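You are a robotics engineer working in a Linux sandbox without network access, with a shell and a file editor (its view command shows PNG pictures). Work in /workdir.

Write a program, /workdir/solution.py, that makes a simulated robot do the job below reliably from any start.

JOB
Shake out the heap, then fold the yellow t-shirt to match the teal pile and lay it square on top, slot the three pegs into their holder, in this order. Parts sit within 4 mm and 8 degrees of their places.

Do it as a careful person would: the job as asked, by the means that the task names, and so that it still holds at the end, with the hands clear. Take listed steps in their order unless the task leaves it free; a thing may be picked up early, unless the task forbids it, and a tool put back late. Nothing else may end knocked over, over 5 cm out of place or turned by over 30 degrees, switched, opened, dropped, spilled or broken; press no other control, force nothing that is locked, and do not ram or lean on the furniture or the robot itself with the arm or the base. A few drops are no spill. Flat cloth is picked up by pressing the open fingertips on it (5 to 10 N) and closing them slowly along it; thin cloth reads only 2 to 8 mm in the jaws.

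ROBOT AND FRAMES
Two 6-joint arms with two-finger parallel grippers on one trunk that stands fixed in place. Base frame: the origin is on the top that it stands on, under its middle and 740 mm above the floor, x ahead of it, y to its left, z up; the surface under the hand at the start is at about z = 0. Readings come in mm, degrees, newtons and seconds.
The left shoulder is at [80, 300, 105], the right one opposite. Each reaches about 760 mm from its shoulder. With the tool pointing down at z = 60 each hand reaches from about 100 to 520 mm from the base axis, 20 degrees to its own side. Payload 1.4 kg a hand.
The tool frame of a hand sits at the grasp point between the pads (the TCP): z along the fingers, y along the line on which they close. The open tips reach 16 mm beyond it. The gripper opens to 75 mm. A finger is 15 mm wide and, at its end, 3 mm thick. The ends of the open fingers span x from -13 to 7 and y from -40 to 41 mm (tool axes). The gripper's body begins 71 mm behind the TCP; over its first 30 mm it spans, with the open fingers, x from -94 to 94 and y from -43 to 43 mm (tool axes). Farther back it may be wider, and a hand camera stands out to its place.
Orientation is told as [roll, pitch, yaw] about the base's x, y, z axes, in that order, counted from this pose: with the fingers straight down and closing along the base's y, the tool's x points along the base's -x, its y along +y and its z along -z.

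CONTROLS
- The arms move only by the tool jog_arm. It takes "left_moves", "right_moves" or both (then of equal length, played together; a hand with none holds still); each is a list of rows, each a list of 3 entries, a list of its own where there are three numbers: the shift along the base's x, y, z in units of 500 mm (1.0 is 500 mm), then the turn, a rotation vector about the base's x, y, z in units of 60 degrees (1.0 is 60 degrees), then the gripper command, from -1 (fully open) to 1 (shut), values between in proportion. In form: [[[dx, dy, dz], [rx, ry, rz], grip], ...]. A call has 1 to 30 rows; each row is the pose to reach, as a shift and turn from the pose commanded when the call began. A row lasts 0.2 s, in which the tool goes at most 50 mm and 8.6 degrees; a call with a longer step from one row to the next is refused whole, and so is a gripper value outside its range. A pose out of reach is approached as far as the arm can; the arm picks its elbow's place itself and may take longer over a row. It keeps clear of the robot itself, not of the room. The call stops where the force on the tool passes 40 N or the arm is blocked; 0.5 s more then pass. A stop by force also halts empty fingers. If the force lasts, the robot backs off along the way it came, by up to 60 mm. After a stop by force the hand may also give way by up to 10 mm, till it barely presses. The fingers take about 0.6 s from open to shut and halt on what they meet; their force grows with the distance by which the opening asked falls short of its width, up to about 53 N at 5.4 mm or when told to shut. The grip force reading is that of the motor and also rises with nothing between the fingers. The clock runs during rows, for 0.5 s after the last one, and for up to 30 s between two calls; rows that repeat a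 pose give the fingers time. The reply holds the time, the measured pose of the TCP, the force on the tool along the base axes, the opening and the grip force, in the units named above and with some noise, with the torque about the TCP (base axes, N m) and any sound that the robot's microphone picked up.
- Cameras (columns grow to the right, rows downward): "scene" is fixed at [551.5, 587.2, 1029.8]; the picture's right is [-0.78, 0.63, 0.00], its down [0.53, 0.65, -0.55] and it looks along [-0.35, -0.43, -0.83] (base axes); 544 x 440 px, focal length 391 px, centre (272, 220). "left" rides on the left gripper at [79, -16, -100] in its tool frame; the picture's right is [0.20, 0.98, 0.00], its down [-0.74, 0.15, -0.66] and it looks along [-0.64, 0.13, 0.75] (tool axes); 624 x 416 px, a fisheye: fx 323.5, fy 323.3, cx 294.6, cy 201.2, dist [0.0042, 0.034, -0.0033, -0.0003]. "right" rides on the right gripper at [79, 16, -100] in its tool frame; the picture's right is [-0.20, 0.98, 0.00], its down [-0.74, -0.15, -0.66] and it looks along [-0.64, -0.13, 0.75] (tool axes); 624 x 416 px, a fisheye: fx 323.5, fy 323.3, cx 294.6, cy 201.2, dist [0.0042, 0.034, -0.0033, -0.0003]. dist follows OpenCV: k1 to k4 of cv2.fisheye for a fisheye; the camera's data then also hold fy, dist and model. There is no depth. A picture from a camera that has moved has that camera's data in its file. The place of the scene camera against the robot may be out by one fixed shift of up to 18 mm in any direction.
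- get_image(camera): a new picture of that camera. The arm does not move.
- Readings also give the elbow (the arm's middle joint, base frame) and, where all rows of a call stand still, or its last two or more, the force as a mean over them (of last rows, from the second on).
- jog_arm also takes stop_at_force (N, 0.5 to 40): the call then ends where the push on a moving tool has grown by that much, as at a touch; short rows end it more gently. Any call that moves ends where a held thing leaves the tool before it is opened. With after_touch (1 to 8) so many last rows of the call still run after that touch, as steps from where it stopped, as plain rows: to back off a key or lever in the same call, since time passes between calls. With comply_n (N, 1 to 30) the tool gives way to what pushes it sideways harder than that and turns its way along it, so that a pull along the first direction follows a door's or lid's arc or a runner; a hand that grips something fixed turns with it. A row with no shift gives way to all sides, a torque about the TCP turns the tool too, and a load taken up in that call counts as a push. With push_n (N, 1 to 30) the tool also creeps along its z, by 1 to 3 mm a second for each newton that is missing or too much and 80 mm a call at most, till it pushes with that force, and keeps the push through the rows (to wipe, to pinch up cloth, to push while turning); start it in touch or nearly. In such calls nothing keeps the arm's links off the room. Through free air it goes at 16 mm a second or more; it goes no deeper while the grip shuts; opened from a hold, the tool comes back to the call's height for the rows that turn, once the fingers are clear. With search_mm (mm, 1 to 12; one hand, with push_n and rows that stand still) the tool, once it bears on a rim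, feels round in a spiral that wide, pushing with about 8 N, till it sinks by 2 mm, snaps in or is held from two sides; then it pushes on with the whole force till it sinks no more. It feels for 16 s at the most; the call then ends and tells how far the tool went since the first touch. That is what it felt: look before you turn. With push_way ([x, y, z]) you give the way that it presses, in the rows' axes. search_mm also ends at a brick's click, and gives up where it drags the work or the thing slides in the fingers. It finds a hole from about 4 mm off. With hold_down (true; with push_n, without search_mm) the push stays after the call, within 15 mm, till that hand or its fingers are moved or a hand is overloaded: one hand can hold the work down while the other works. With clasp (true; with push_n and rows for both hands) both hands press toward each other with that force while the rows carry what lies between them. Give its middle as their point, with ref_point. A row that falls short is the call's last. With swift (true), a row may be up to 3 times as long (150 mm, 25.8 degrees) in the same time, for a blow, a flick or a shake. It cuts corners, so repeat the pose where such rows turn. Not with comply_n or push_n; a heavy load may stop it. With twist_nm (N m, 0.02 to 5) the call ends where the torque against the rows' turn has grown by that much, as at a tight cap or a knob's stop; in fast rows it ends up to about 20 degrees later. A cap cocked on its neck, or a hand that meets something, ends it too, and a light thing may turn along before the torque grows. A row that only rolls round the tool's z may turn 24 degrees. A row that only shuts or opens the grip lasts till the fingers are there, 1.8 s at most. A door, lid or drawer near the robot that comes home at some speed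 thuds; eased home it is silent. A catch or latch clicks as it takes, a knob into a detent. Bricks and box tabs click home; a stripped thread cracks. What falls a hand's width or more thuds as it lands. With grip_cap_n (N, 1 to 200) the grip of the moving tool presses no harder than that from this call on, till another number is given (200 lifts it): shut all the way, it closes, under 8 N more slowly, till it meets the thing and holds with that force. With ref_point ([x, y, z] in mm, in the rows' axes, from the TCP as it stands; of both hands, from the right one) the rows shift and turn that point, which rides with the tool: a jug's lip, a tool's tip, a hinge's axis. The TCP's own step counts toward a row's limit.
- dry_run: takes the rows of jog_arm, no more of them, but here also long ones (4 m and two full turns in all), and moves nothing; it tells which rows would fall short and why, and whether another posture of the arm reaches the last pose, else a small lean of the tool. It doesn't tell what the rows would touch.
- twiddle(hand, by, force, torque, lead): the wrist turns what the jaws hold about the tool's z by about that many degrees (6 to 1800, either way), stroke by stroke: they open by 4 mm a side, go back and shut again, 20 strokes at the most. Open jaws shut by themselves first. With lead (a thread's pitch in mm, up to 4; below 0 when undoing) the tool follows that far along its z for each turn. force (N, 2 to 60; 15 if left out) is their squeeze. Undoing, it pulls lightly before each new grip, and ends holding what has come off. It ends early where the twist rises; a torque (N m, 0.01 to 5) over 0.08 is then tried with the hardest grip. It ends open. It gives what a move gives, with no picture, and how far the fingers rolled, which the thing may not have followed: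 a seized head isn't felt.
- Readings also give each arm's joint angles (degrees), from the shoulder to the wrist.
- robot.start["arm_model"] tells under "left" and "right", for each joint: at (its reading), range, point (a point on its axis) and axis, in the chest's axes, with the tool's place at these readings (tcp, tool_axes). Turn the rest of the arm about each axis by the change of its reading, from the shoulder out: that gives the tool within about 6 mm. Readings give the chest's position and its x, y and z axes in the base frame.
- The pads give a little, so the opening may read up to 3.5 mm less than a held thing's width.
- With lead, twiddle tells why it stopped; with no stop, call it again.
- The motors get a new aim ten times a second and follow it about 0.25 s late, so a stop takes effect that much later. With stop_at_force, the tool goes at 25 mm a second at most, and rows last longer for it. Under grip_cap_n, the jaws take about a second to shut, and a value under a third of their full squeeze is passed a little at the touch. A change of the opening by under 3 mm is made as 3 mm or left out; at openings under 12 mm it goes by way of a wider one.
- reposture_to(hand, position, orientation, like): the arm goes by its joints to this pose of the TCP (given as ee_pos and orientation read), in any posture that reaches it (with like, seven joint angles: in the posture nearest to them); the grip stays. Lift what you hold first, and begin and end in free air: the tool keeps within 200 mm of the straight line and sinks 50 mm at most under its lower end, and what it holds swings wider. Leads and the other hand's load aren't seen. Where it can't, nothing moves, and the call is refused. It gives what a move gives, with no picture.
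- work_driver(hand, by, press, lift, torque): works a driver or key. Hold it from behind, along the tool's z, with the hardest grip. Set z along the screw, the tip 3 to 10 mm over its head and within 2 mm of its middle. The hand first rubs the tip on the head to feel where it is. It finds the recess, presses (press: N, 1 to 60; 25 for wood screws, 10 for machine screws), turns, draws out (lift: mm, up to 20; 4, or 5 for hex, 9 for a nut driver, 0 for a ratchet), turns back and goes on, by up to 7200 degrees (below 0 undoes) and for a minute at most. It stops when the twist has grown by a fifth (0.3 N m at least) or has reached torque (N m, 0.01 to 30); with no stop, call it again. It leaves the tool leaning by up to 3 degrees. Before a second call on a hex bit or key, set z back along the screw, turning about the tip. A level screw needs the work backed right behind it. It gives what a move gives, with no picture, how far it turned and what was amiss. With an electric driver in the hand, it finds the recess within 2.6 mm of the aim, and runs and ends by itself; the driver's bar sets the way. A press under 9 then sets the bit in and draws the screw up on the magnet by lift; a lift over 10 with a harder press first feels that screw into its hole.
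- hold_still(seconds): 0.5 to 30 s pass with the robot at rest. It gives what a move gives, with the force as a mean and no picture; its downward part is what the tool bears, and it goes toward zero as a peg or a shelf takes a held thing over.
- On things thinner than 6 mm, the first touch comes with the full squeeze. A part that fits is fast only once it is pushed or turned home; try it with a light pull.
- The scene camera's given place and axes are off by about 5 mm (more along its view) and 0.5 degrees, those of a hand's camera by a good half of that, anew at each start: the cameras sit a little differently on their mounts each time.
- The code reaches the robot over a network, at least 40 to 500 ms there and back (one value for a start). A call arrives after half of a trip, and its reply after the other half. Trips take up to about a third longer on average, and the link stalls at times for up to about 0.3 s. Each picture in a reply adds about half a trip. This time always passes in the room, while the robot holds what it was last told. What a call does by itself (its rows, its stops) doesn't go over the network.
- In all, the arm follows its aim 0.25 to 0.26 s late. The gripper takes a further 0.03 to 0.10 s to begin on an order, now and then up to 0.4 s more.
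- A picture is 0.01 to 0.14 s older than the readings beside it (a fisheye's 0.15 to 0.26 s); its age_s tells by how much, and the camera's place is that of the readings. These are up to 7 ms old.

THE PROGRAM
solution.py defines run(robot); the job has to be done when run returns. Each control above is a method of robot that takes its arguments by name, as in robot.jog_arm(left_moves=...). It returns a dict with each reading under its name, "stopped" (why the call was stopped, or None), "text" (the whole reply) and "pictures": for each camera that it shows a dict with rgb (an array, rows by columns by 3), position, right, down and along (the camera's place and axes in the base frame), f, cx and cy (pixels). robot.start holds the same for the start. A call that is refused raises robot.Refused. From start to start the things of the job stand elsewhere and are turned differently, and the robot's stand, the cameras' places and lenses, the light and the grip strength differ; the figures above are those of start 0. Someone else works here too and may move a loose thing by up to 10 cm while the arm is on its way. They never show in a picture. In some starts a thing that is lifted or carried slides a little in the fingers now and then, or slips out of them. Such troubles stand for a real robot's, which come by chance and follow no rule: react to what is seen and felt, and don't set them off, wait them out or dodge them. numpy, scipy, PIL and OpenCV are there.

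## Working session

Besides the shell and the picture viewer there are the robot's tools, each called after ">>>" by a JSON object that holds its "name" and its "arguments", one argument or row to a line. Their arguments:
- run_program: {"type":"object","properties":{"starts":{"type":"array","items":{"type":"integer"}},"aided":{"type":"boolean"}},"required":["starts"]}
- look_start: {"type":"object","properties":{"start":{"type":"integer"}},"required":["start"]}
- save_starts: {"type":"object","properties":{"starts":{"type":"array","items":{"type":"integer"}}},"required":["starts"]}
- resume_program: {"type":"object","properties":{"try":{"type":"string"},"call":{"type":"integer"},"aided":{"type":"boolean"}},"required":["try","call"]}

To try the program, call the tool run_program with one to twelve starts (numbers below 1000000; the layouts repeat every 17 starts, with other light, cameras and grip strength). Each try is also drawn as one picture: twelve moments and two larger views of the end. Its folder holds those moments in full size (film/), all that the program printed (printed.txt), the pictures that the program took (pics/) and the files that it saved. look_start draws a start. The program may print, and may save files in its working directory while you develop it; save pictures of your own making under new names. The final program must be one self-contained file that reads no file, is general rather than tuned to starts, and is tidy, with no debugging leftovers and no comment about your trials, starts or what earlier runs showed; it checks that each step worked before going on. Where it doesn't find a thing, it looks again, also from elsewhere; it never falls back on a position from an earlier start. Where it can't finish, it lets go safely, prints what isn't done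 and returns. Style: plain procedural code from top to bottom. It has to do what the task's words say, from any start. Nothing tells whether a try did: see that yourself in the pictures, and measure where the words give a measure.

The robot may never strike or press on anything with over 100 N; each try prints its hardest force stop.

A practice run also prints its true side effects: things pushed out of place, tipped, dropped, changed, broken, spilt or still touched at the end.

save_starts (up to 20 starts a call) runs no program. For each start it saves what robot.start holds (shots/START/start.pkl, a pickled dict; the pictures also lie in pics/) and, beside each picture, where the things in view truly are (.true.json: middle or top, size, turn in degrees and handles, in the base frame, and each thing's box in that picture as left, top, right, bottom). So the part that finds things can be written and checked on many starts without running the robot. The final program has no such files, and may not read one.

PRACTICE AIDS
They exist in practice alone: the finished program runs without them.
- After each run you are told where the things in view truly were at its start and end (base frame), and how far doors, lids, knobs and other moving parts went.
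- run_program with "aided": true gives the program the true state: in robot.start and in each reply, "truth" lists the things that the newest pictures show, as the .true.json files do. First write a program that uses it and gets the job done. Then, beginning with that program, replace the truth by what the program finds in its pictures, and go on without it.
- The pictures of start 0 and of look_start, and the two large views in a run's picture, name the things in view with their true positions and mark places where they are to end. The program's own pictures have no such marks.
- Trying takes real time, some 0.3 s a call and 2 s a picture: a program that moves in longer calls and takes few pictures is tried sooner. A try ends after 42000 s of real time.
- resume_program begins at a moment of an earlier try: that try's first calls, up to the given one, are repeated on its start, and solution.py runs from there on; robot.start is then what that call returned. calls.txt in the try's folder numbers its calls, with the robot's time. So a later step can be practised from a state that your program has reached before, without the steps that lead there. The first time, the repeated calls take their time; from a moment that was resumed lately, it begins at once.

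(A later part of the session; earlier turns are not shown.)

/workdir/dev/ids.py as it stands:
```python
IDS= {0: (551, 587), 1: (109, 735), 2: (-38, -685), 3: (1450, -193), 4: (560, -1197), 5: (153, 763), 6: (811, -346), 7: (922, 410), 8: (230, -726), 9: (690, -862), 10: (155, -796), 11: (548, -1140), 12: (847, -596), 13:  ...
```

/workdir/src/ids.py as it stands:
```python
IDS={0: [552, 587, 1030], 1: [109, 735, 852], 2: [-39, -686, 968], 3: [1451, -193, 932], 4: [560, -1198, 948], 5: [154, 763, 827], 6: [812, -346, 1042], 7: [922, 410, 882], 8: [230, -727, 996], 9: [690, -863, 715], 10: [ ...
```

```bash
cd /workdir; ls; ls src dev runs; wc -l src/*.py; cat src/build.sh; cat src/a_arm.py
```

```text
dev
old
pics
runs
shots
solution.py
src
start0
dev:
arms.py
cam.py
col.pkl
e1.py
e2.py
e3.py
e4.py
e5.py
e6.py
fake.py
fitcol.py
floorfit.py
ids.py
kin.py
lib0.py
lib1.py
lib2.py
lib3.py
mont.py
pin.py
scan.py
seg_t.py
sh2.py
sheet.py
st.sh
v_tmp.py
ws.txt

runs:
002_start3
003_start11
003_start3
003_start4
003_start6
003_start9
004_start1
004_start13
004_start15
004_start16
004_start2
004_start3
004_start4
004_start5
004_start6
004_start7
004_start8
004_start9
005_start1
005_start13
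005_start15
005_start2
005_start3
005_start4
005_start6
005_start9
006_start1
006_start13
006_start15
006_start16
006_start2
006_start3
006_start4
006_start5
006_start6
006_start7
006_start8
006_start9
007_start1
008_start2
009_start1
009_start2
010_start1
010_start2
012_start1
012_start13
012_start15
012_start16
012_start18
012_start21
012_start25
012_start30
012_start32
012_start33
012_start4
012_start8
013_start1
013_start2
013_start3
013_start4
013_start5
013_start6
014_start1
014_start13
014_start15
014_start16
014_start18
014_start2
014_start21
014_start25
014_start3
014_start4
014_start5
014_start8

src:
a_arm.py
b_see.py
build.sh
c_cloth.py
d_shirt.py
fake.py
fk.py
ids.py
job11.py
job13.py
job14.py
job15.py
z_dbg.py
  277 src/a_arm.py
  139 src/b_see.py
  196 src/c_cloth.py
  231 src/d_shirt.py
   82 src/fake.py
   11 src/fk.py
    1 src/ids.py
   50 src/job11.py
   32 src/job13.py
   58 src/job14.py
   45 src/job15.py
   38 src/z_dbg.py
 1160 total
cd /workdir/src; cat a_arm.py b_see.py c_cloth.py d_shirt.py $(ls e_*.py 2>/dev/null) z_dbg.py ids.py $1 > ../solution.py
from itertools import product

import cv2
import numpy as np
from scipy.spatial.transform import Rotation as Rot

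HANDS = ("left", "right")
SIDE = {"left": 1, "right": -1}
OTHER = {"left": "right", "right": "left"}
BASE = {"left": np.array([60.0, 300.0]), "right": np.array([60.0, -300.0])}
TOOL_DOWN = np.diag([-1.0, 1.0, -1.0])
TIP = np.array([-3.0, 0.0, 16.0])  # middle of the fingertips, in the tool frame
WRIST_TO_TIP = TIP + [43.5, 0, 166.5]
UP = np.array([0.0, 0.0, 1.0])
AHEAD = np.array([1.0, 0.0])
JOINT_RANGE = np.array([[-140, -84, 48, -83, -83, -113], [140, 114, 168, 83, 83, 113]])
# Balls that stand for the left arm (the right one mirrors y): link, centre in the link's frame, radius.
BALLS = np.array([
    [0, 0, 0, 137, 50], [0, 0, -10, 262, 58], [1, 0, -5, 70, 39], [1, 0, -5, 125, 25], [1, 0, -7, 180, 24],
    [1, -5, -19, 265, 22], [2, 0, -25, 49, 20], [2, -78, 0, 79, 30], [2, -35, 0, 79, 25], [3, 7, -13, 36, 20],
    [4, 8, 0, -83, 30], [4, -82, -38, -92, 14], [4, -88, 35, -92, 12], [4, 81, -23, -135, 14],
    [4, 70, 26, -98, 10], [4, -45, 0, -100, 25], [4, 3, 0, -10, 14]])
RADII = BALLS[:, 4]

state = {}  # the robot, its newest readings and the openings asked of the jaws


class Setback(Exception):
    """A step did not work out."""


# ---------------------------------------------------------------- geometry

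def unit(v):
    v = np.asarray(v, float)
    return v / (np.linalg.norm(v) + 1e-12)


def at(p, z):
    return np.array([p[0], p[1], z], float)


def left_of(d):
    return np.array([-d[1], d[0]])


def angle(d):
    return np.degrees(np.arctan2(d[1], d[0]))


def heading(degrees):
    return np.array([np.cos(np.radians(degrees)), np.sin(np.radians(degrees))])


def turn(axis, degrees):
    """Rotations about one axis."""
    return Rot.from_rotvec(np.multiply.outer(np.radians(degrees), unit(axis))).as_matrix()


def tilt(lean):
    """Turn that leans the fingertips along `lean`, by its length in degrees."""
    return turn([lean[1], -lean[0], 0], np.hypot(*lean))


def tool(yaw, lean=(0, 0)):
    return tilt(lean) @ turn(UP, yaw) @ TOOL_DOWN


def axes_from(x, z):
    """Tool axes with this x, and z as near to the given one as that allows."""
    x = unit(x)
    z = unit(z - x * (x @ z))
    return np.column_stack([x, np.cross(z, x), z])


def turn_between(Ra, Rb):
    return np.degrees(Rot.from_matrix(Rb @ Ra.T).as_rotvec())


def between(a, b, t):
    """The pose a share t of the way from a to b. A pose is (place of the fingertips, tool axes as columns)."""
    return a[0] + (b[0] - a[0]) * t, cv2.Rodrigues(np.radians(turn_between(a[1], b[1])) * t)[0] @ a[1]


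# ---------------------------------------------------------------- arm model

def joints(hand, p, R):
    """Joint angles for a pose or a stack of poses. Beyond reach the elbow bends backward."""
    wrist = p - R @ WRIST_TO_TIP - at(BASE[hand], 105)
    swing = np.arctan2(wrist[..., 1], wrist[..., 0])
    cos, sin = np.cos(swing)[..., None], np.sin(swing)[..., None]
    out, left, up = cos * R[..., 0, :] + sin * R[..., 1, :], cos * R[..., 1, :] - sin * R[..., 0, :], R[..., 2, :]
    pitch = np.arctan2(out[..., 2], up[..., 2]) % (2 * np.pi)
    r = np.hypot(wrist[..., 0], wrist[..., 1]) - 20 - 73.9 * np.sin(pitch)
    h = wrist[..., 2] - 73.9 * np.cos(pitch)
    c = (r * r + h * h - 264 ** 2 - 252.2 ** 2) / (2 * 264 * 252.2)
    bend = np.arccos(np.clip(c, -1, 1)) - np.maximum(0, c - 1)
    shoulder = np.arctan2(r, h) - np.arctan2(252.2 * np.sin(bend), 264 + 252.2 * np.cos(bend))
    elbow = bend + np.radians(13.77)
    x = out * np.cos(pitch)[..., None] - up * np.sin(pitch)[..., None]
    return np.degrees(np.stack([swing, shoulder, elbow, pitch - shoulder - elbow,
                                np.arcsin(np.clip(left[..., 2], -1, 1)), np.arctan2(-x[..., 1], x[..., 0])], -1))


def frames(hand, q):
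    """Origins and axes of the links for a stack of joint angles; the last one is the tool's pose."""
    x, y, z = np.eye(3)
    swing = turn(z, q[:, 0])
    upper, fore, wrist = [swing @ turn(y, a) for a in (q[:, 1], q[:, 1:3].sum(1) - 13.77, q[:, 1:4].sum(1))]
    neck = wrist @ turn(x, -q[:, 4])
    axes = [upper, fore, wrist, neck, neck @ turn(z, q[:, 5])]
    steps = [at(BASE[hand], 105) + 20 * swing @ x, 264 * upper @ z, 252.2 * fore @ z, 73.9 * wrist @ z,
             axes[4] @ WRIST_TO_TIP]
    return np.cumsum(steps, 0), np.array(axes)


def balls(hand, q):
    """Centres of the arm's balls, for each row of joint angles."""
    origins, axes = frames(hand, np.atleast_2d(q))
    link = BALLS[:, 0]
    return np.swapaxes(origins[link], 0, 1) + np.einsum("bnij,bj->nbi", axes[link], BALLS[:, 1:4] * [1, SIDE[hand], 1])


def gap(a, b):
    """Least distance between two arms, given by their balls."""
    return (np.linalg.norm(a[:, :, None] - b[:, None], axis=-1) - RADII[:, None] - RADII).min((1, 2))


def strain(hand, q, other, floor):
    """By how much postures break the joints' ranges or come too near the arm's own axis, the table,
    the trunk or the other arm."""
    own = balls(hand, q)
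    shoulder, elbow, pitch = np.radians([q[:, 1], q[:, 1:3].sum(1) - 13.77, q[:, 1:4].sum(1)])
    excess = [
        (12 - 264 * np.sin(shoulder) - 252.2 * np.sin(elbow) - 73.9 * np.sin(pitch)) / 4,
        np.maximum(JOINT_RANGE[0] - q, q - JOINT_RANGE[1]).max(1),
        np.minimum(q[:, 2] - 123, q[:, 2] + 0.35 * q[:, 3] - 146),
        (floor + 6 + RADII - own[..., 2])[:, :-1].max(1),
        (58 + RADII - np.linalg.norm(own[..., :2], axis=-1)).max(1),
        (105 + RADII - np.linalg.norm(own - at(BASE[OTHER[hand]], 50), axis=-1)).max(1),
        np.zeros(len(q)) if other is None else (36 - gap(own, other)) / 2]
    return (np.maximum(0, excess) ** 2).sum(0)


def plan(wishes, care=(1, 1, 1, 0), floor=0, before=None):
    """Tool axes, as near to each hand's wish as the arms can take them.

    A wish is (places, axes). `care` weighs the errors of the tool's x, y and z and of the slope of its y;
    `before` holds the poses just before, to whose joint angles the new ones keep close.
    """
    dice = np.random.default_rng(0)
    best = {h: (before or wishes)[h][1] for h in wishes}
    arms = {h: None if h in wishes else balls(h, joints(h, *pose(h))) for h in HANDS}
    total = {}
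    for spread in (30, 18, 10, 6, 3, 1.5):
        for h, (places, wish) in wishes.items():
            turns = Rot.from_rotvec(dice.normal(0, spread, (120, 3)), degrees=True).as_matrix()
            R = np.concatenate([[best[h], wish], turns @ best[h]])
            cost = ((R - wish) ** 2).sum(1) @ care[:3] + care[3] * (R[:, 2, 1] - wish[2, 1]) ** 2
            for p in np.atleast_2d(places):
                q = joints(h, p, R)
                cost += strain(h, q, arms[OTHER[h]], floor) / 30 + (np.maximum(0, abs(q[:, 4]) - 55) / 50) ** 2
            if before:
                cost += (((q - joints(h, *before[h])) / 55) ** 4).sum(1)
            best[h], arms[h], total[h] = R[cost.argmin()], balls(h, q[cost.argmin()]), cost.min()
    return best, sum(total.values())


def planned(stations, care, floor=0):
    """Stations (dicts of the hands' wished poses), cut short and given axes that the arms can take."""
    done = [{h: pose(h) for h in stations[0]}]
    for a, b in zip(done[:1] + list(stations), stations):
        count = 1 + int(max(max(np.linalg.norm(b[h][0] - a[h][0]) / 70,
                                np.linalg.norm(turn_between(a[h][1], b[h][1])) / 25) for h in b))
        for t in np.linspace(0, 1, count + 1)[1:]:
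            wishes = {h: between(a[h], b[h], t) for h in b}
            axes, cost = plan(wishes, care, floor, done[-1])
            done.append({h: (wishes[h][0], axes[h]) for h in b})
            trace(done[-1], wishes, cost)  #dbg
    return done[1:]


# ---------------------------------------------------------------- moving

def reading(hand, name):
    return state["readings"][hand + "_" + name]


def pose(hand):
    R = Rot.from_euler("xyz", reading(hand, "orientation"), degrees=True).as_matrix() @ TOOL_DOWN
    return np.array(reading(hand, "ee_pos"), float) + R @ TIP, R


def play(rows, **options):
    """Play each hand's rows of (place, axes, opening); tells why they were stopped, if they were."""
    count = len(next(iter(rows.values())))
    for first in range(0, count, 30):
        moves = {}
        for hand, own in rows.items():
            p0, R0 = own[first - 1][:2] if first else pose(hand)
            moves[hand + "_moves"] = [
                [((p - R @ TIP - p0 + R0 @ TIP) / 500).tolist(), (turn_between(R0, R) / 60).tolist(),
                 float(np.clip(1 - opening / 37.5, -1, 1))]
                for p, R, opening in own[first:first + 30]]
            state["opening"][hand] = own[first:first + 30][-1][2]
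        state["readings"] = state["robot"].jog_arm(**moves, **options)
        note(rows)  #dbg
        if state["readings"]["stopped"]:
            return state["readings"]["stopped"]
    return None


def go(*stations, step=46, opening=None, wait=0, rest=0, **options):
    """Straight moves through stations (dicts of the hands' poses), in rows of at most `step` mm,
    with `wait` rows at the first station and `rest` rows at the last."""
    path = [{h: pose(h) for h in stations[0]}, *stations]
    degrees = 20 if options.get("swift") else 8
    total = np.cumsum([0] + [1e-6 + max(
        max(np.linalg.norm(b[h][0] - b[h][1] @ TIP - a[h][0] + a[h][1] @ TIP) / step,
            np.linalg.norm(turn_between(a[h][1], b[h][1])) / degrees) for h in a) for a, b in zip(path, path[1:])])
    marks = np.interp(np.linspace(0, total[-1], int(total[-1]) + 2)[1:], total, np.arange(len(path)))
    rows = {h: [] for h in path[0]}
    for mark in sorted([*marks, *[1] * wait, *[marks[-1]] * rest]):
        i = min(int(mark), len(path) - 2)
        for h, own in rows.items():
            own.append((*between(path[i][h], path[i + 1][h], mark - i),
                        state["opening"][h] if opening is None else opening))
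    return play(rows, **options)


def shifted(hands, shift):
    """The hands' poses, moved by one shift."""
    return {h: (pose(h)[0] + shift, pose(h)[1]) for h in hands}


def fly(goals, above=120, opening=None):
    """Quick moves of empty hands by their joints at a safe height, one after the other where they would meet."""
    ends = [{h: pose(h) for h in goals}, goals]
    if max(np.linalg.norm((goals[h][0] - pose(h)[0])[:2]) + np.linalg.norm(turn_between(goals[h][1], pose(h)[1]))
           for h in goals) < 50:
        return go(goals, opening=opening, rest=1)
    raised = []
    for end in ends:
        wishes = {h: (at(p, max(p[2], above)), R) for h, (p, R) in end.items()}
        axes = plan(wishes, floor=above - 40)[0]
        raised.append({h: (wishes[h][0], axes[h]) for h in goals})
    first, last = [{h: joints(h, *end.get(h, pose(h))) for h in HANDS} for end in raised]
    t = np.linspace(0, 1, 25)
    routes = []
    for share, lead in ((1, "left"), (0.7, "left"), (0.7, "right"), (0.5, "left"), (0.5, "right")):
        q = {h: first[h] + np.outer(np.clip((t if h == lead else t - 1 + share) / share, 0, 1), last[h] - first[h])
             for h in HANDS}
        routes.append((sum(strain(h, q[h], balls(OTHER[h], q[OTHER[h]]), 0).max() for h in goals) - 40 * share, q))
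    log('  fly', [round(r[0]) for r in routes])  #dbg
    tools = {h: [part[-1] for part in frames(h, q)] for h, q in min(routes, key=lambda r: r[0])[1].items()}
    middle = [{h: (at(tools[h][0][i], max(tools[h][0][i][2], above)), tools[h][1][i]) for h in goals}
              for i in range(len(t))]
    return go(*middle, goals, step=100, opening=opening, rest=1, swift=True)


def park(centre=(340, 0), radius=260):
    """Put the arms where they hide least of a patch of the table from the scene camera."""
    eye = np.array(state["robot"].start["pictures"]["scene"]["position"], float)
    spots = np.array([at(centre + r * radius * heading(a), 0) for r in (0.5, 1) for a in range(0, 360, 15)])
    sight = (eye - spots) / np.linalg.norm(eye - spots, axis=1)[:, None]
    goals = {}
    for hand in HANDS:
        options = []
        for swing, r in product((70, 100, 130), (250, 380)):
            out = heading(SIDE[hand] * swing)
            goal = at(BASE[hand] + r * out, 150), tool(angle(out), out * 12)
            miss = np.linalg.norm(np.cross(balls(hand, joints(hand, *goal))[0, :, None] - spots, sight), axis=-1)
            options.append(((miss < np.maximum(RADII, 45)[:, None] + 25).any(0).sum() + swing / 100 + r / 1000, goal))
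        goals[hand] = min(options, key=lambda o: o[0])[1]
    fly(goals, above=140)
```

```bash
cd /workdir; cat src/b_see.py; cat src/c_cloth.py
```

```text
# ---------------------------------------------------------------- seeing

def look(camera):
    reply = state["robot"].get_image(camera=camera)
    keep(camera, reply)  #dbg
    return reply["pictures"][camera]


def project(picture, points):
    axes = np.array([picture["right"], picture["down"], picture["along"]], float)
    q = (points - np.array(picture["position"], float)) @ axes.T
    if "dist" in picture:
        r = np.hypot(q[..., 0], q[..., 1]) + 1e-9
        theta = np.arctan2(r, q[..., 2])
        scale = theta * np.polyval(list(picture["dist"])[::-1] + [1], theta ** 2) / r
    else:
        scale = 1 / np.maximum(q[..., 2], 1)
    return (picture["cx"] + picture["f"] * q[..., 0] * scale,
            picture["cy"] + picture.get("fy", picture["f"]) * q[..., 1] * scale)


def grid(centre, half, step, along=AHEAD):
    """Places on the table, row by row along `along`; `half` is the half length and half width."""
    s, t = np.meshgrid(*[np.arange(-v, v + step / 2, step) for v in np.broadcast_to(half, 2)], indexing="ij")
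    return np.asarray(centre[:2], float) + s[..., None] * along + t[..., None] * left_of(along)


def top_view(picture, places, z):
    """The picture's colours at these places of a level plane; black where it does not show them."""
    u, v = project(picture, np.dstack([places, np.full(places.shape[:2], float(z))]))
    smooth = cv2.GaussianBlur(np.asarray(picture["rgb"], np.float32), (0, 0), 0.6)
    return cv2.remap(smooth, u.astype(np.float32), v.astype(np.float32), cv2.INTER_LINEAR)


def disc(pixels):
    return cv2.getStructuringElement(cv2.MORPH_ELLIPSE, (int(pixels) | 1, int(pixels) | 1))


def morph(mask, operation, pixels):
    return cv2.morphologyEx(mask.astype(np.uint8), operation, disc(pixels)) > 0


def yellowness(view):
    r, g, b = view[..., 0], view[..., 1], view[..., 2]
    return np.where(r > g - 12, (g - b - 0.7 * (r - g)) / (g + 60), 0)


def yellow(view, step):
    """Yellow cloth, with the narrow highlights on it that the camera shows as white."""
    cloth = yellowness(view) > 0.11
    white = (view[..., :2].min(-1) > 246) & ~cloth
    narrow = white & ~morph(morph(white, cv2.MORPH_OPEN, 24 / step), cv2.MORPH_DILATE, 16 / step)
    return cloth | (narrow & morph(cloth, cv2.MORPH_DILATE, 20 / step))


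def teal(view, step):
    r, g, b = view[..., 0], view[..., 1], view[..., 2]
    return (np.minimum(g, b + 15) - r) / (g + 40) > 0.13


def footprint(picture, colour, centre, half, step, heights):
    """Points of the table under the largest thing of a colour that fills these heights."""
    places = grid(centre, half, step)
    views = [top_view(picture, places, z) for z in heights]
    mask = morph(np.all([colour(v, step) for v in views], 0), cv2.MORPH_OPEN, 5 / step)
    count, labels = cv2.connectedComponents(mask.astype(np.uint8))
    if count < 2:
        return np.zeros((0, 2))
    weight = np.clip(yellowness(views[0]) - 0.15, 0.001, 0.1) if colour is yellow else mask
    largest = (labels == 1 + np.bincount(labels.ravel(), weight.ravel())[1:].argmax()).astype(np.uint8)
    cv2.drawContours(largest, cv2.findContours(largest, cv2.RETR_EXTERNAL, cv2.CHAIN_APPROX_NONE)[0], -1, 1, -1)
    return places[largest > 0]


def nearby(points, p, radius):
    return points[np.linalg.norm(points - p[:2], axis=1) < radius]


def tip_of(points, out):
    reach = points @ out
    return points[reach > reach.max() - 3].mean(0)


def corner_of(points, side, end):
    """Where a thing's side and end meet; `side` and `end` point outward, at right angles."""
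    p = tip_of(points, unit(side + end))
    for _ in range(2):
        back, inward = (p - points) @ end, (p - points) @ side
        along_side = points[(back > 12) & (back < 36)]
        along_end = points[(inward > 6) & (inward < 32)]
        if min(len(along_side), len(along_end)) < 10:
            break
        p = side * np.percentile(along_side @ side, 99) + end * np.percentile(along_end @ end, 99)
    return p


def farthest_pair(points):
    hull = cv2.convexHull(points.astype(np.float32))[:, 0].astype(float)
    apart = np.linalg.norm(hull[:, None] - hull, axis=-1)
    return hull[list(np.unravel_index(apart.argmax(), apart.shape))]


def box_of(points, toward=AHEAD):
    """Middle, axis (the one nearest to `toward`), length and width of the tightest box."""
    centre, _, degrees = cv2.minAreaRect(points.astype(np.float32))
    axis = max((heading(degrees + k) for k in (0, 90, 180, 270)), key=lambda d: d @ toward)
    return np.array(centre), axis, np.ptp(points @ axis), np.ptp(points @ left_of(axis))


def see_shirt(thick=8):
    """The shirt's footprint in the scene camera, with the arms out of the way."""
    park()
    points = footprint(look("scene"), yellow, (350, 80), (290, 480), 2, (1, thick))
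    if len(points) < 2000:
        raise Setback("the yellow shirt is not in sight")
    return points + state["scene shift"]


def look_down(hand, target, height=360):
    """A picture from as nearly straight above `target` as the hand's camera gets."""
    start = state["robot"].start["pictures"][hand]
    p0, R0 = state["start pose"][hand]
    mount = R0.T @ (np.array(start["position"]) - p0)
    sight = R0.T @ unit(np.array(start["along"]) - 0.25 * np.array(start["down"]))
    out = unit(target[:2] - BASE[hand])
    other = balls(OTHER[hand], joints(OTHER[hand], *pose(OTHER[hand])))
    options = []
    for back, aside in product(range(-80, 400, 40), (0, -60, 60)):
        eye = target + at(left_of(out) * aside - out * back, height)
        R = turn(target - eye, np.arange(0, 360, 10)) @ Rot.align_vectors([unit(target - eye)], [sight])[0].as_matrix()
        p = eye - R @ mount
        q = joints(hand, p, R)
        cost = np.hypot(back, aside) + 0.3 * abs(q[:, 5]) + 10 * strain(hand, q, other, 100)
        options.append((cost.min(), p[cost.argmin()], R[cost.argmin()]))
    fly({hand: min(options, key=lambda o: o[0])[1:]}, above=170, opening=75)
    go(shifted([hand], 0))
    return look(hand)


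# ---------------------------------------------------------------- holding cloth

HOVER = 55  # how far the hand stands back to look at what it is to pinch
ALONG_EDGE = (1, 0.12, 0.12, 0)  # cloth bends freely about the fingertips' edge, the tool's x


def held(hand):
    return reading(hand, "grip_width") > 0.8


def spot(p, inward, depth, find, camera=None, trust=0):
    """A place to pinch, `depth` mm in from the cloth's edge at p. `find` picks p anew from the points seen around it.

    `camera` is the side on which the hand's camera is to be, if it matters, and `trust` the weight that p keeps
    along the camera's line of sight.
    """
    p = np.asarray(p[:2], float)
    return {"seen": p, "p": p, "inward": unit(inward), "depth": depth, "find": find, "camera": camera, "trust": trust}


def tip_spot(p, out, depth, inward=None, camera=None):
    """On the tip of the cloth at p, which points along `out`."""
    def find(near):
        return tip_of(near - np.outer(((near - p) @ left_of(out)) ** 2 / 60, out), out)
    return spot(p, -out if inward is None else inward, depth, find, camera)


def edge_spot(points, side, end, back, depth, slant=0, camera=None, trust=0):
    """On the edge that faces `side`, `back` mm from its corner with the edge that faces `end`;
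    the pinch goes in by `slant` degrees askew, toward the diagonal."""
    def find(near):
        return corner_of(near, side, end) - end * back
    return spot(find(points), -heading(slant) @ [side, end], depth, find, camera, trust)


def pinch_axes(spots, slope):
    """Tool axes for closing across each edge, with the inner fingertip raised by `slope` degrees."""
    options = []
    for turns in product((0, 180), repeat=len(spots)):
        wishes = {}
        for (h, s), extra in zip(spots.items(), turns):
            R = tool(angle(s["inward"]) + 90 + extra, s["inward"] * slope)
            if s["camera"] is None or R[:2, 0] @ s["camera"] > 0:
                wishes[h] = np.array([at(s["p"] - R[:2, 2] * HOVER / 2, HOVER), at(s["p"] - s["inward"] * 4, 8),
                                      at(s["p"] + s["inward"] * s["depth"], 3)]), R
        if len(wishes) == len(spots):
            options.append(plan(wishes, (0.15, 1, 0.15, 12)))
    axes, cost = min(options, key=lambda o: o[1])
    trace({h: (at(s['p'], 3), axes[h]) for h, s in spots.items()}, None, cost)  #dbg
    return axes


def jaws(s, R):
    """The line from the outer to the inner fingertip for a pinch at this spot."""
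    across = R[:, 1] * np.sign(R[:2, 1] @ s["inward"])
    return across * min(75, (s["depth"] + 13) / np.hypot(*across[:2]))


def over(spots, axes, height, back=0):
    """Poses with the lower fingertip this high over each spot; the arms sag as the tool pitches."""
    poses = {}
    for h, s in spots.items():
        R, line = axes[h], jaws(s, axes[h])
        middle = s["p"] + s["inward"] * s["depth"] - line[:2] / 2 - R[:2, 2] * back
        poses[h] = at(middle, height + abs(line[2]) / 2 + 16 * abs(R[2, 0])), R
    return poses


def aim(spots, thick, slope, above):
    """Bring the open hands over the spots and correct these by the hands' cameras; gives the tool axes."""
    axes = pinch_axes(spots, slope)
    for _ in range(3):
        state["opening"].update({h: np.linalg.norm(jaws(s, axes[h])) for h, s in spots.items()})
        fly(over(spots, axes, HOVER, HOVER / 2), above)
        moved = 0
        for h, s in spots.items():
            picture, floor = look(h), 1 + 10 * abs(axes[h][2, 0])
            near = nearby(footprint(picture, yellow, s["p"], 85, 1, (floor, floor + thick)), s["p"], 70)
            if len(near) < 150:
                raise Setback("the cloth is not where it was seen")
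            change = s["find"](near) - s["p"]
            log('  refine', h, s['p'].round(), change.round(1))  #dbg
            sight = unit(s["p"] - picture["position"][:2])
            s["p"] = s["p"] + change - sight * np.clip(change @ sight, -30, 30) * s["trust"]
            s["camera"] = axes[h][:2, 0]
            moved = max(moved, np.linalg.norm(change))
        if moved > 5:
            axes = pinch_axes(spots, slope)
        if moved < 24:
            break
    return axes


def pinch(spots, thick, slope, above):
    """Set one fingertip inside each edge and sweep the edge against it with the other."""
    axes = aim(spots, thick, slope, above)
    go(over(spots, axes, thick + 16), over(spots, axes, 3), step=24)
    if V['pics']: [look(h) for h in spots]  #dbg
    rows = {}
    for h, s in spots.items():
        (p, R), line = pose(h), jaws(s, axes[h])
        closing = line * [1, 1, -np.sign(line[2])] / 2
        rows[h] = [(p + closing * (1 - share), R, state["opening"][h] * share)
                   for share in (1, 1, 1, 1, 0.8, 0.6, 0.4, 0.2, 0, 0)]
    play(rows, push_n=V['push'], push_way=[0, 0, -1])
    for h, s in spots.items():
        state["grip"][h] = dict(s, pose=pose(h))


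def take(spots, thick=6, slope=6, above=110, least=0.8):
    """Pinch the cloth at these spots, deeper where a hand gets less than `least` mm of it."""
    for attempt in range(3):
        pinch(spots, thick, slope, above)
        spots = {h: dict(s, depth=s["depth"] + 7, trust=0) for h, s in spots.items()
                 if reading(h, "grip_width") < (least if attempt < 2 else 0.8)}
        if not spots:
            return
        log('MISS', list(spots))  #dbg
        let_go({h: -s["inward"] * 20 for h, s in spots.items()})
    raise Setback("the fingers do not get hold of the cloth")


def carry(stations, care=ALONG_EDGE, floor=0, **options):
    """Move with cloth in the hands and check that it is still there."""
    route = planned(stations, care, floor)
    for _ in range(2):
        stopped = go(*route, **options)
        if not all(held(h) for h in route[0]):
            raise Setback("the cloth slipped from the fingers")
        if not stopped:
            return
        away = [sum(np.linalg.norm(p - pose(h)[0]) for h, (p, _) in station.items()) for station in route]
        route = route[np.argmin(away):]
    raise Setback("the arm was stopped: " + stopped)


def let_go(sweeps, gap=16):
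    """Open the hands and brush the pinched edges flat, each along its sweep."""
    if V['pics'] or V.pop('once', 0): [look(h) for h in sweeps]  #dbg
    raised = {h: (pose(h)[0] + UP * abs(pose(h)[1][2, 1]) * gap / 2, pose(h)[1]) for h in sweeps}
    route = planned([{h: (p + at(sweeps[h] * share, rise), R) for h, (p, R) in raised.items()}
                     for share, rise in ((1, 4), (1.3, 60))], (1, 1, 1, 0))
    state["opening"].update({h: reading(h, "grip_width") + gap for h in sweeps})
    go(raised, *route, step=28, wait=3)


def span():
    return np.linalg.norm(pose("left")[0] - pose("right")[0])


def midpoint():
    return (pose("left")[0] + pose("right")[0])[:2] / 2


def tension():
    across = unit(pose("left")[0] - pose("right")[0])
    return (np.array(reading("right", "wrist_force")) - reading("left", "wrist_force")) @ across / 2


def follow(hand, rotation, lean):
    """Tool axes that keep the fingertips' edge along the pinched cloth, turned by `rotation` since the pinch;
    `lean` is how far the fingertips point toward the cloth."""
    grip = state["grip"][hand]
    inward = at(grip["inward"], 0)
    edge = np.cross(UP, inward)
    edge *= np.sign(edge @ grip["pose"][1][:, 0])
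    return axes_from(rotation @ edge, rotation @ inward * np.tan(np.radians(lean)) - UP)


def pair(centre, half, z, yaw=0, hang=0, lean=10):
    """Both hands `half` mm to the left and right of a centre, turned with the cloth that they hold:
    the line between them to `yaw`, and the cloth about that line by `hang` degrees."""
    grips = state["grip"]
    line = at(left_of(heading(yaw)), 0)
    swing = turn(UP, angle(line) - angle(grips["left"]["pose"][0] - grips["right"]["pose"][0]))
    return {h: (at(centre, z) + SIDE[h] * half * line, follow(h, turn(line, hang) @ swing, lean)) for h in HANDS}


def fold(line, out, rise, end, lean, brush):
    """Turn the held cloth over, like a page, about a line; `out` points from the line toward the hands."""
    hinge = at(left_of(out), 0)
    apart = np.sign((pose("left")[0] - pose("right")[0]) @ hinge) * hinge
    stations = [{} for _ in range(10)]
    for h, grip in state["grip"].items():
        inside = grip["inward"] * grip["depth"]
        radius = (grip["seen"] + inside - line[h]) @ out
        start, goal = pose(h)[0], at(grip["p"] + inside - 2 * radius * out, end) + SIDE[h] * apart * V['taut']
        log('  fold', h, 'radius', round(radius), 'start', start.round(), 'nominal', (grip['p'] + inside).round(), 'goal', goal.round())  #dbg
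        for station, t in zip(stations, np.linspace(0.1, 1, 10)):
            station[h] = (start + (goal - start) * (1 - np.cos(np.pi * t)) / 2 + UP * radius * rise * np.sin(np.pi * t),
                          follow(h, turn(hinge, -180 * t), 6 + (lean - 6) * t))
    carry(stations, step=34)
    V['once'] = 1  #dbg
    let_go({h: -brush * (g["inward"] - 2 * out * (g["inward"] @ out)) for h, g in state["grip"].items()})
```

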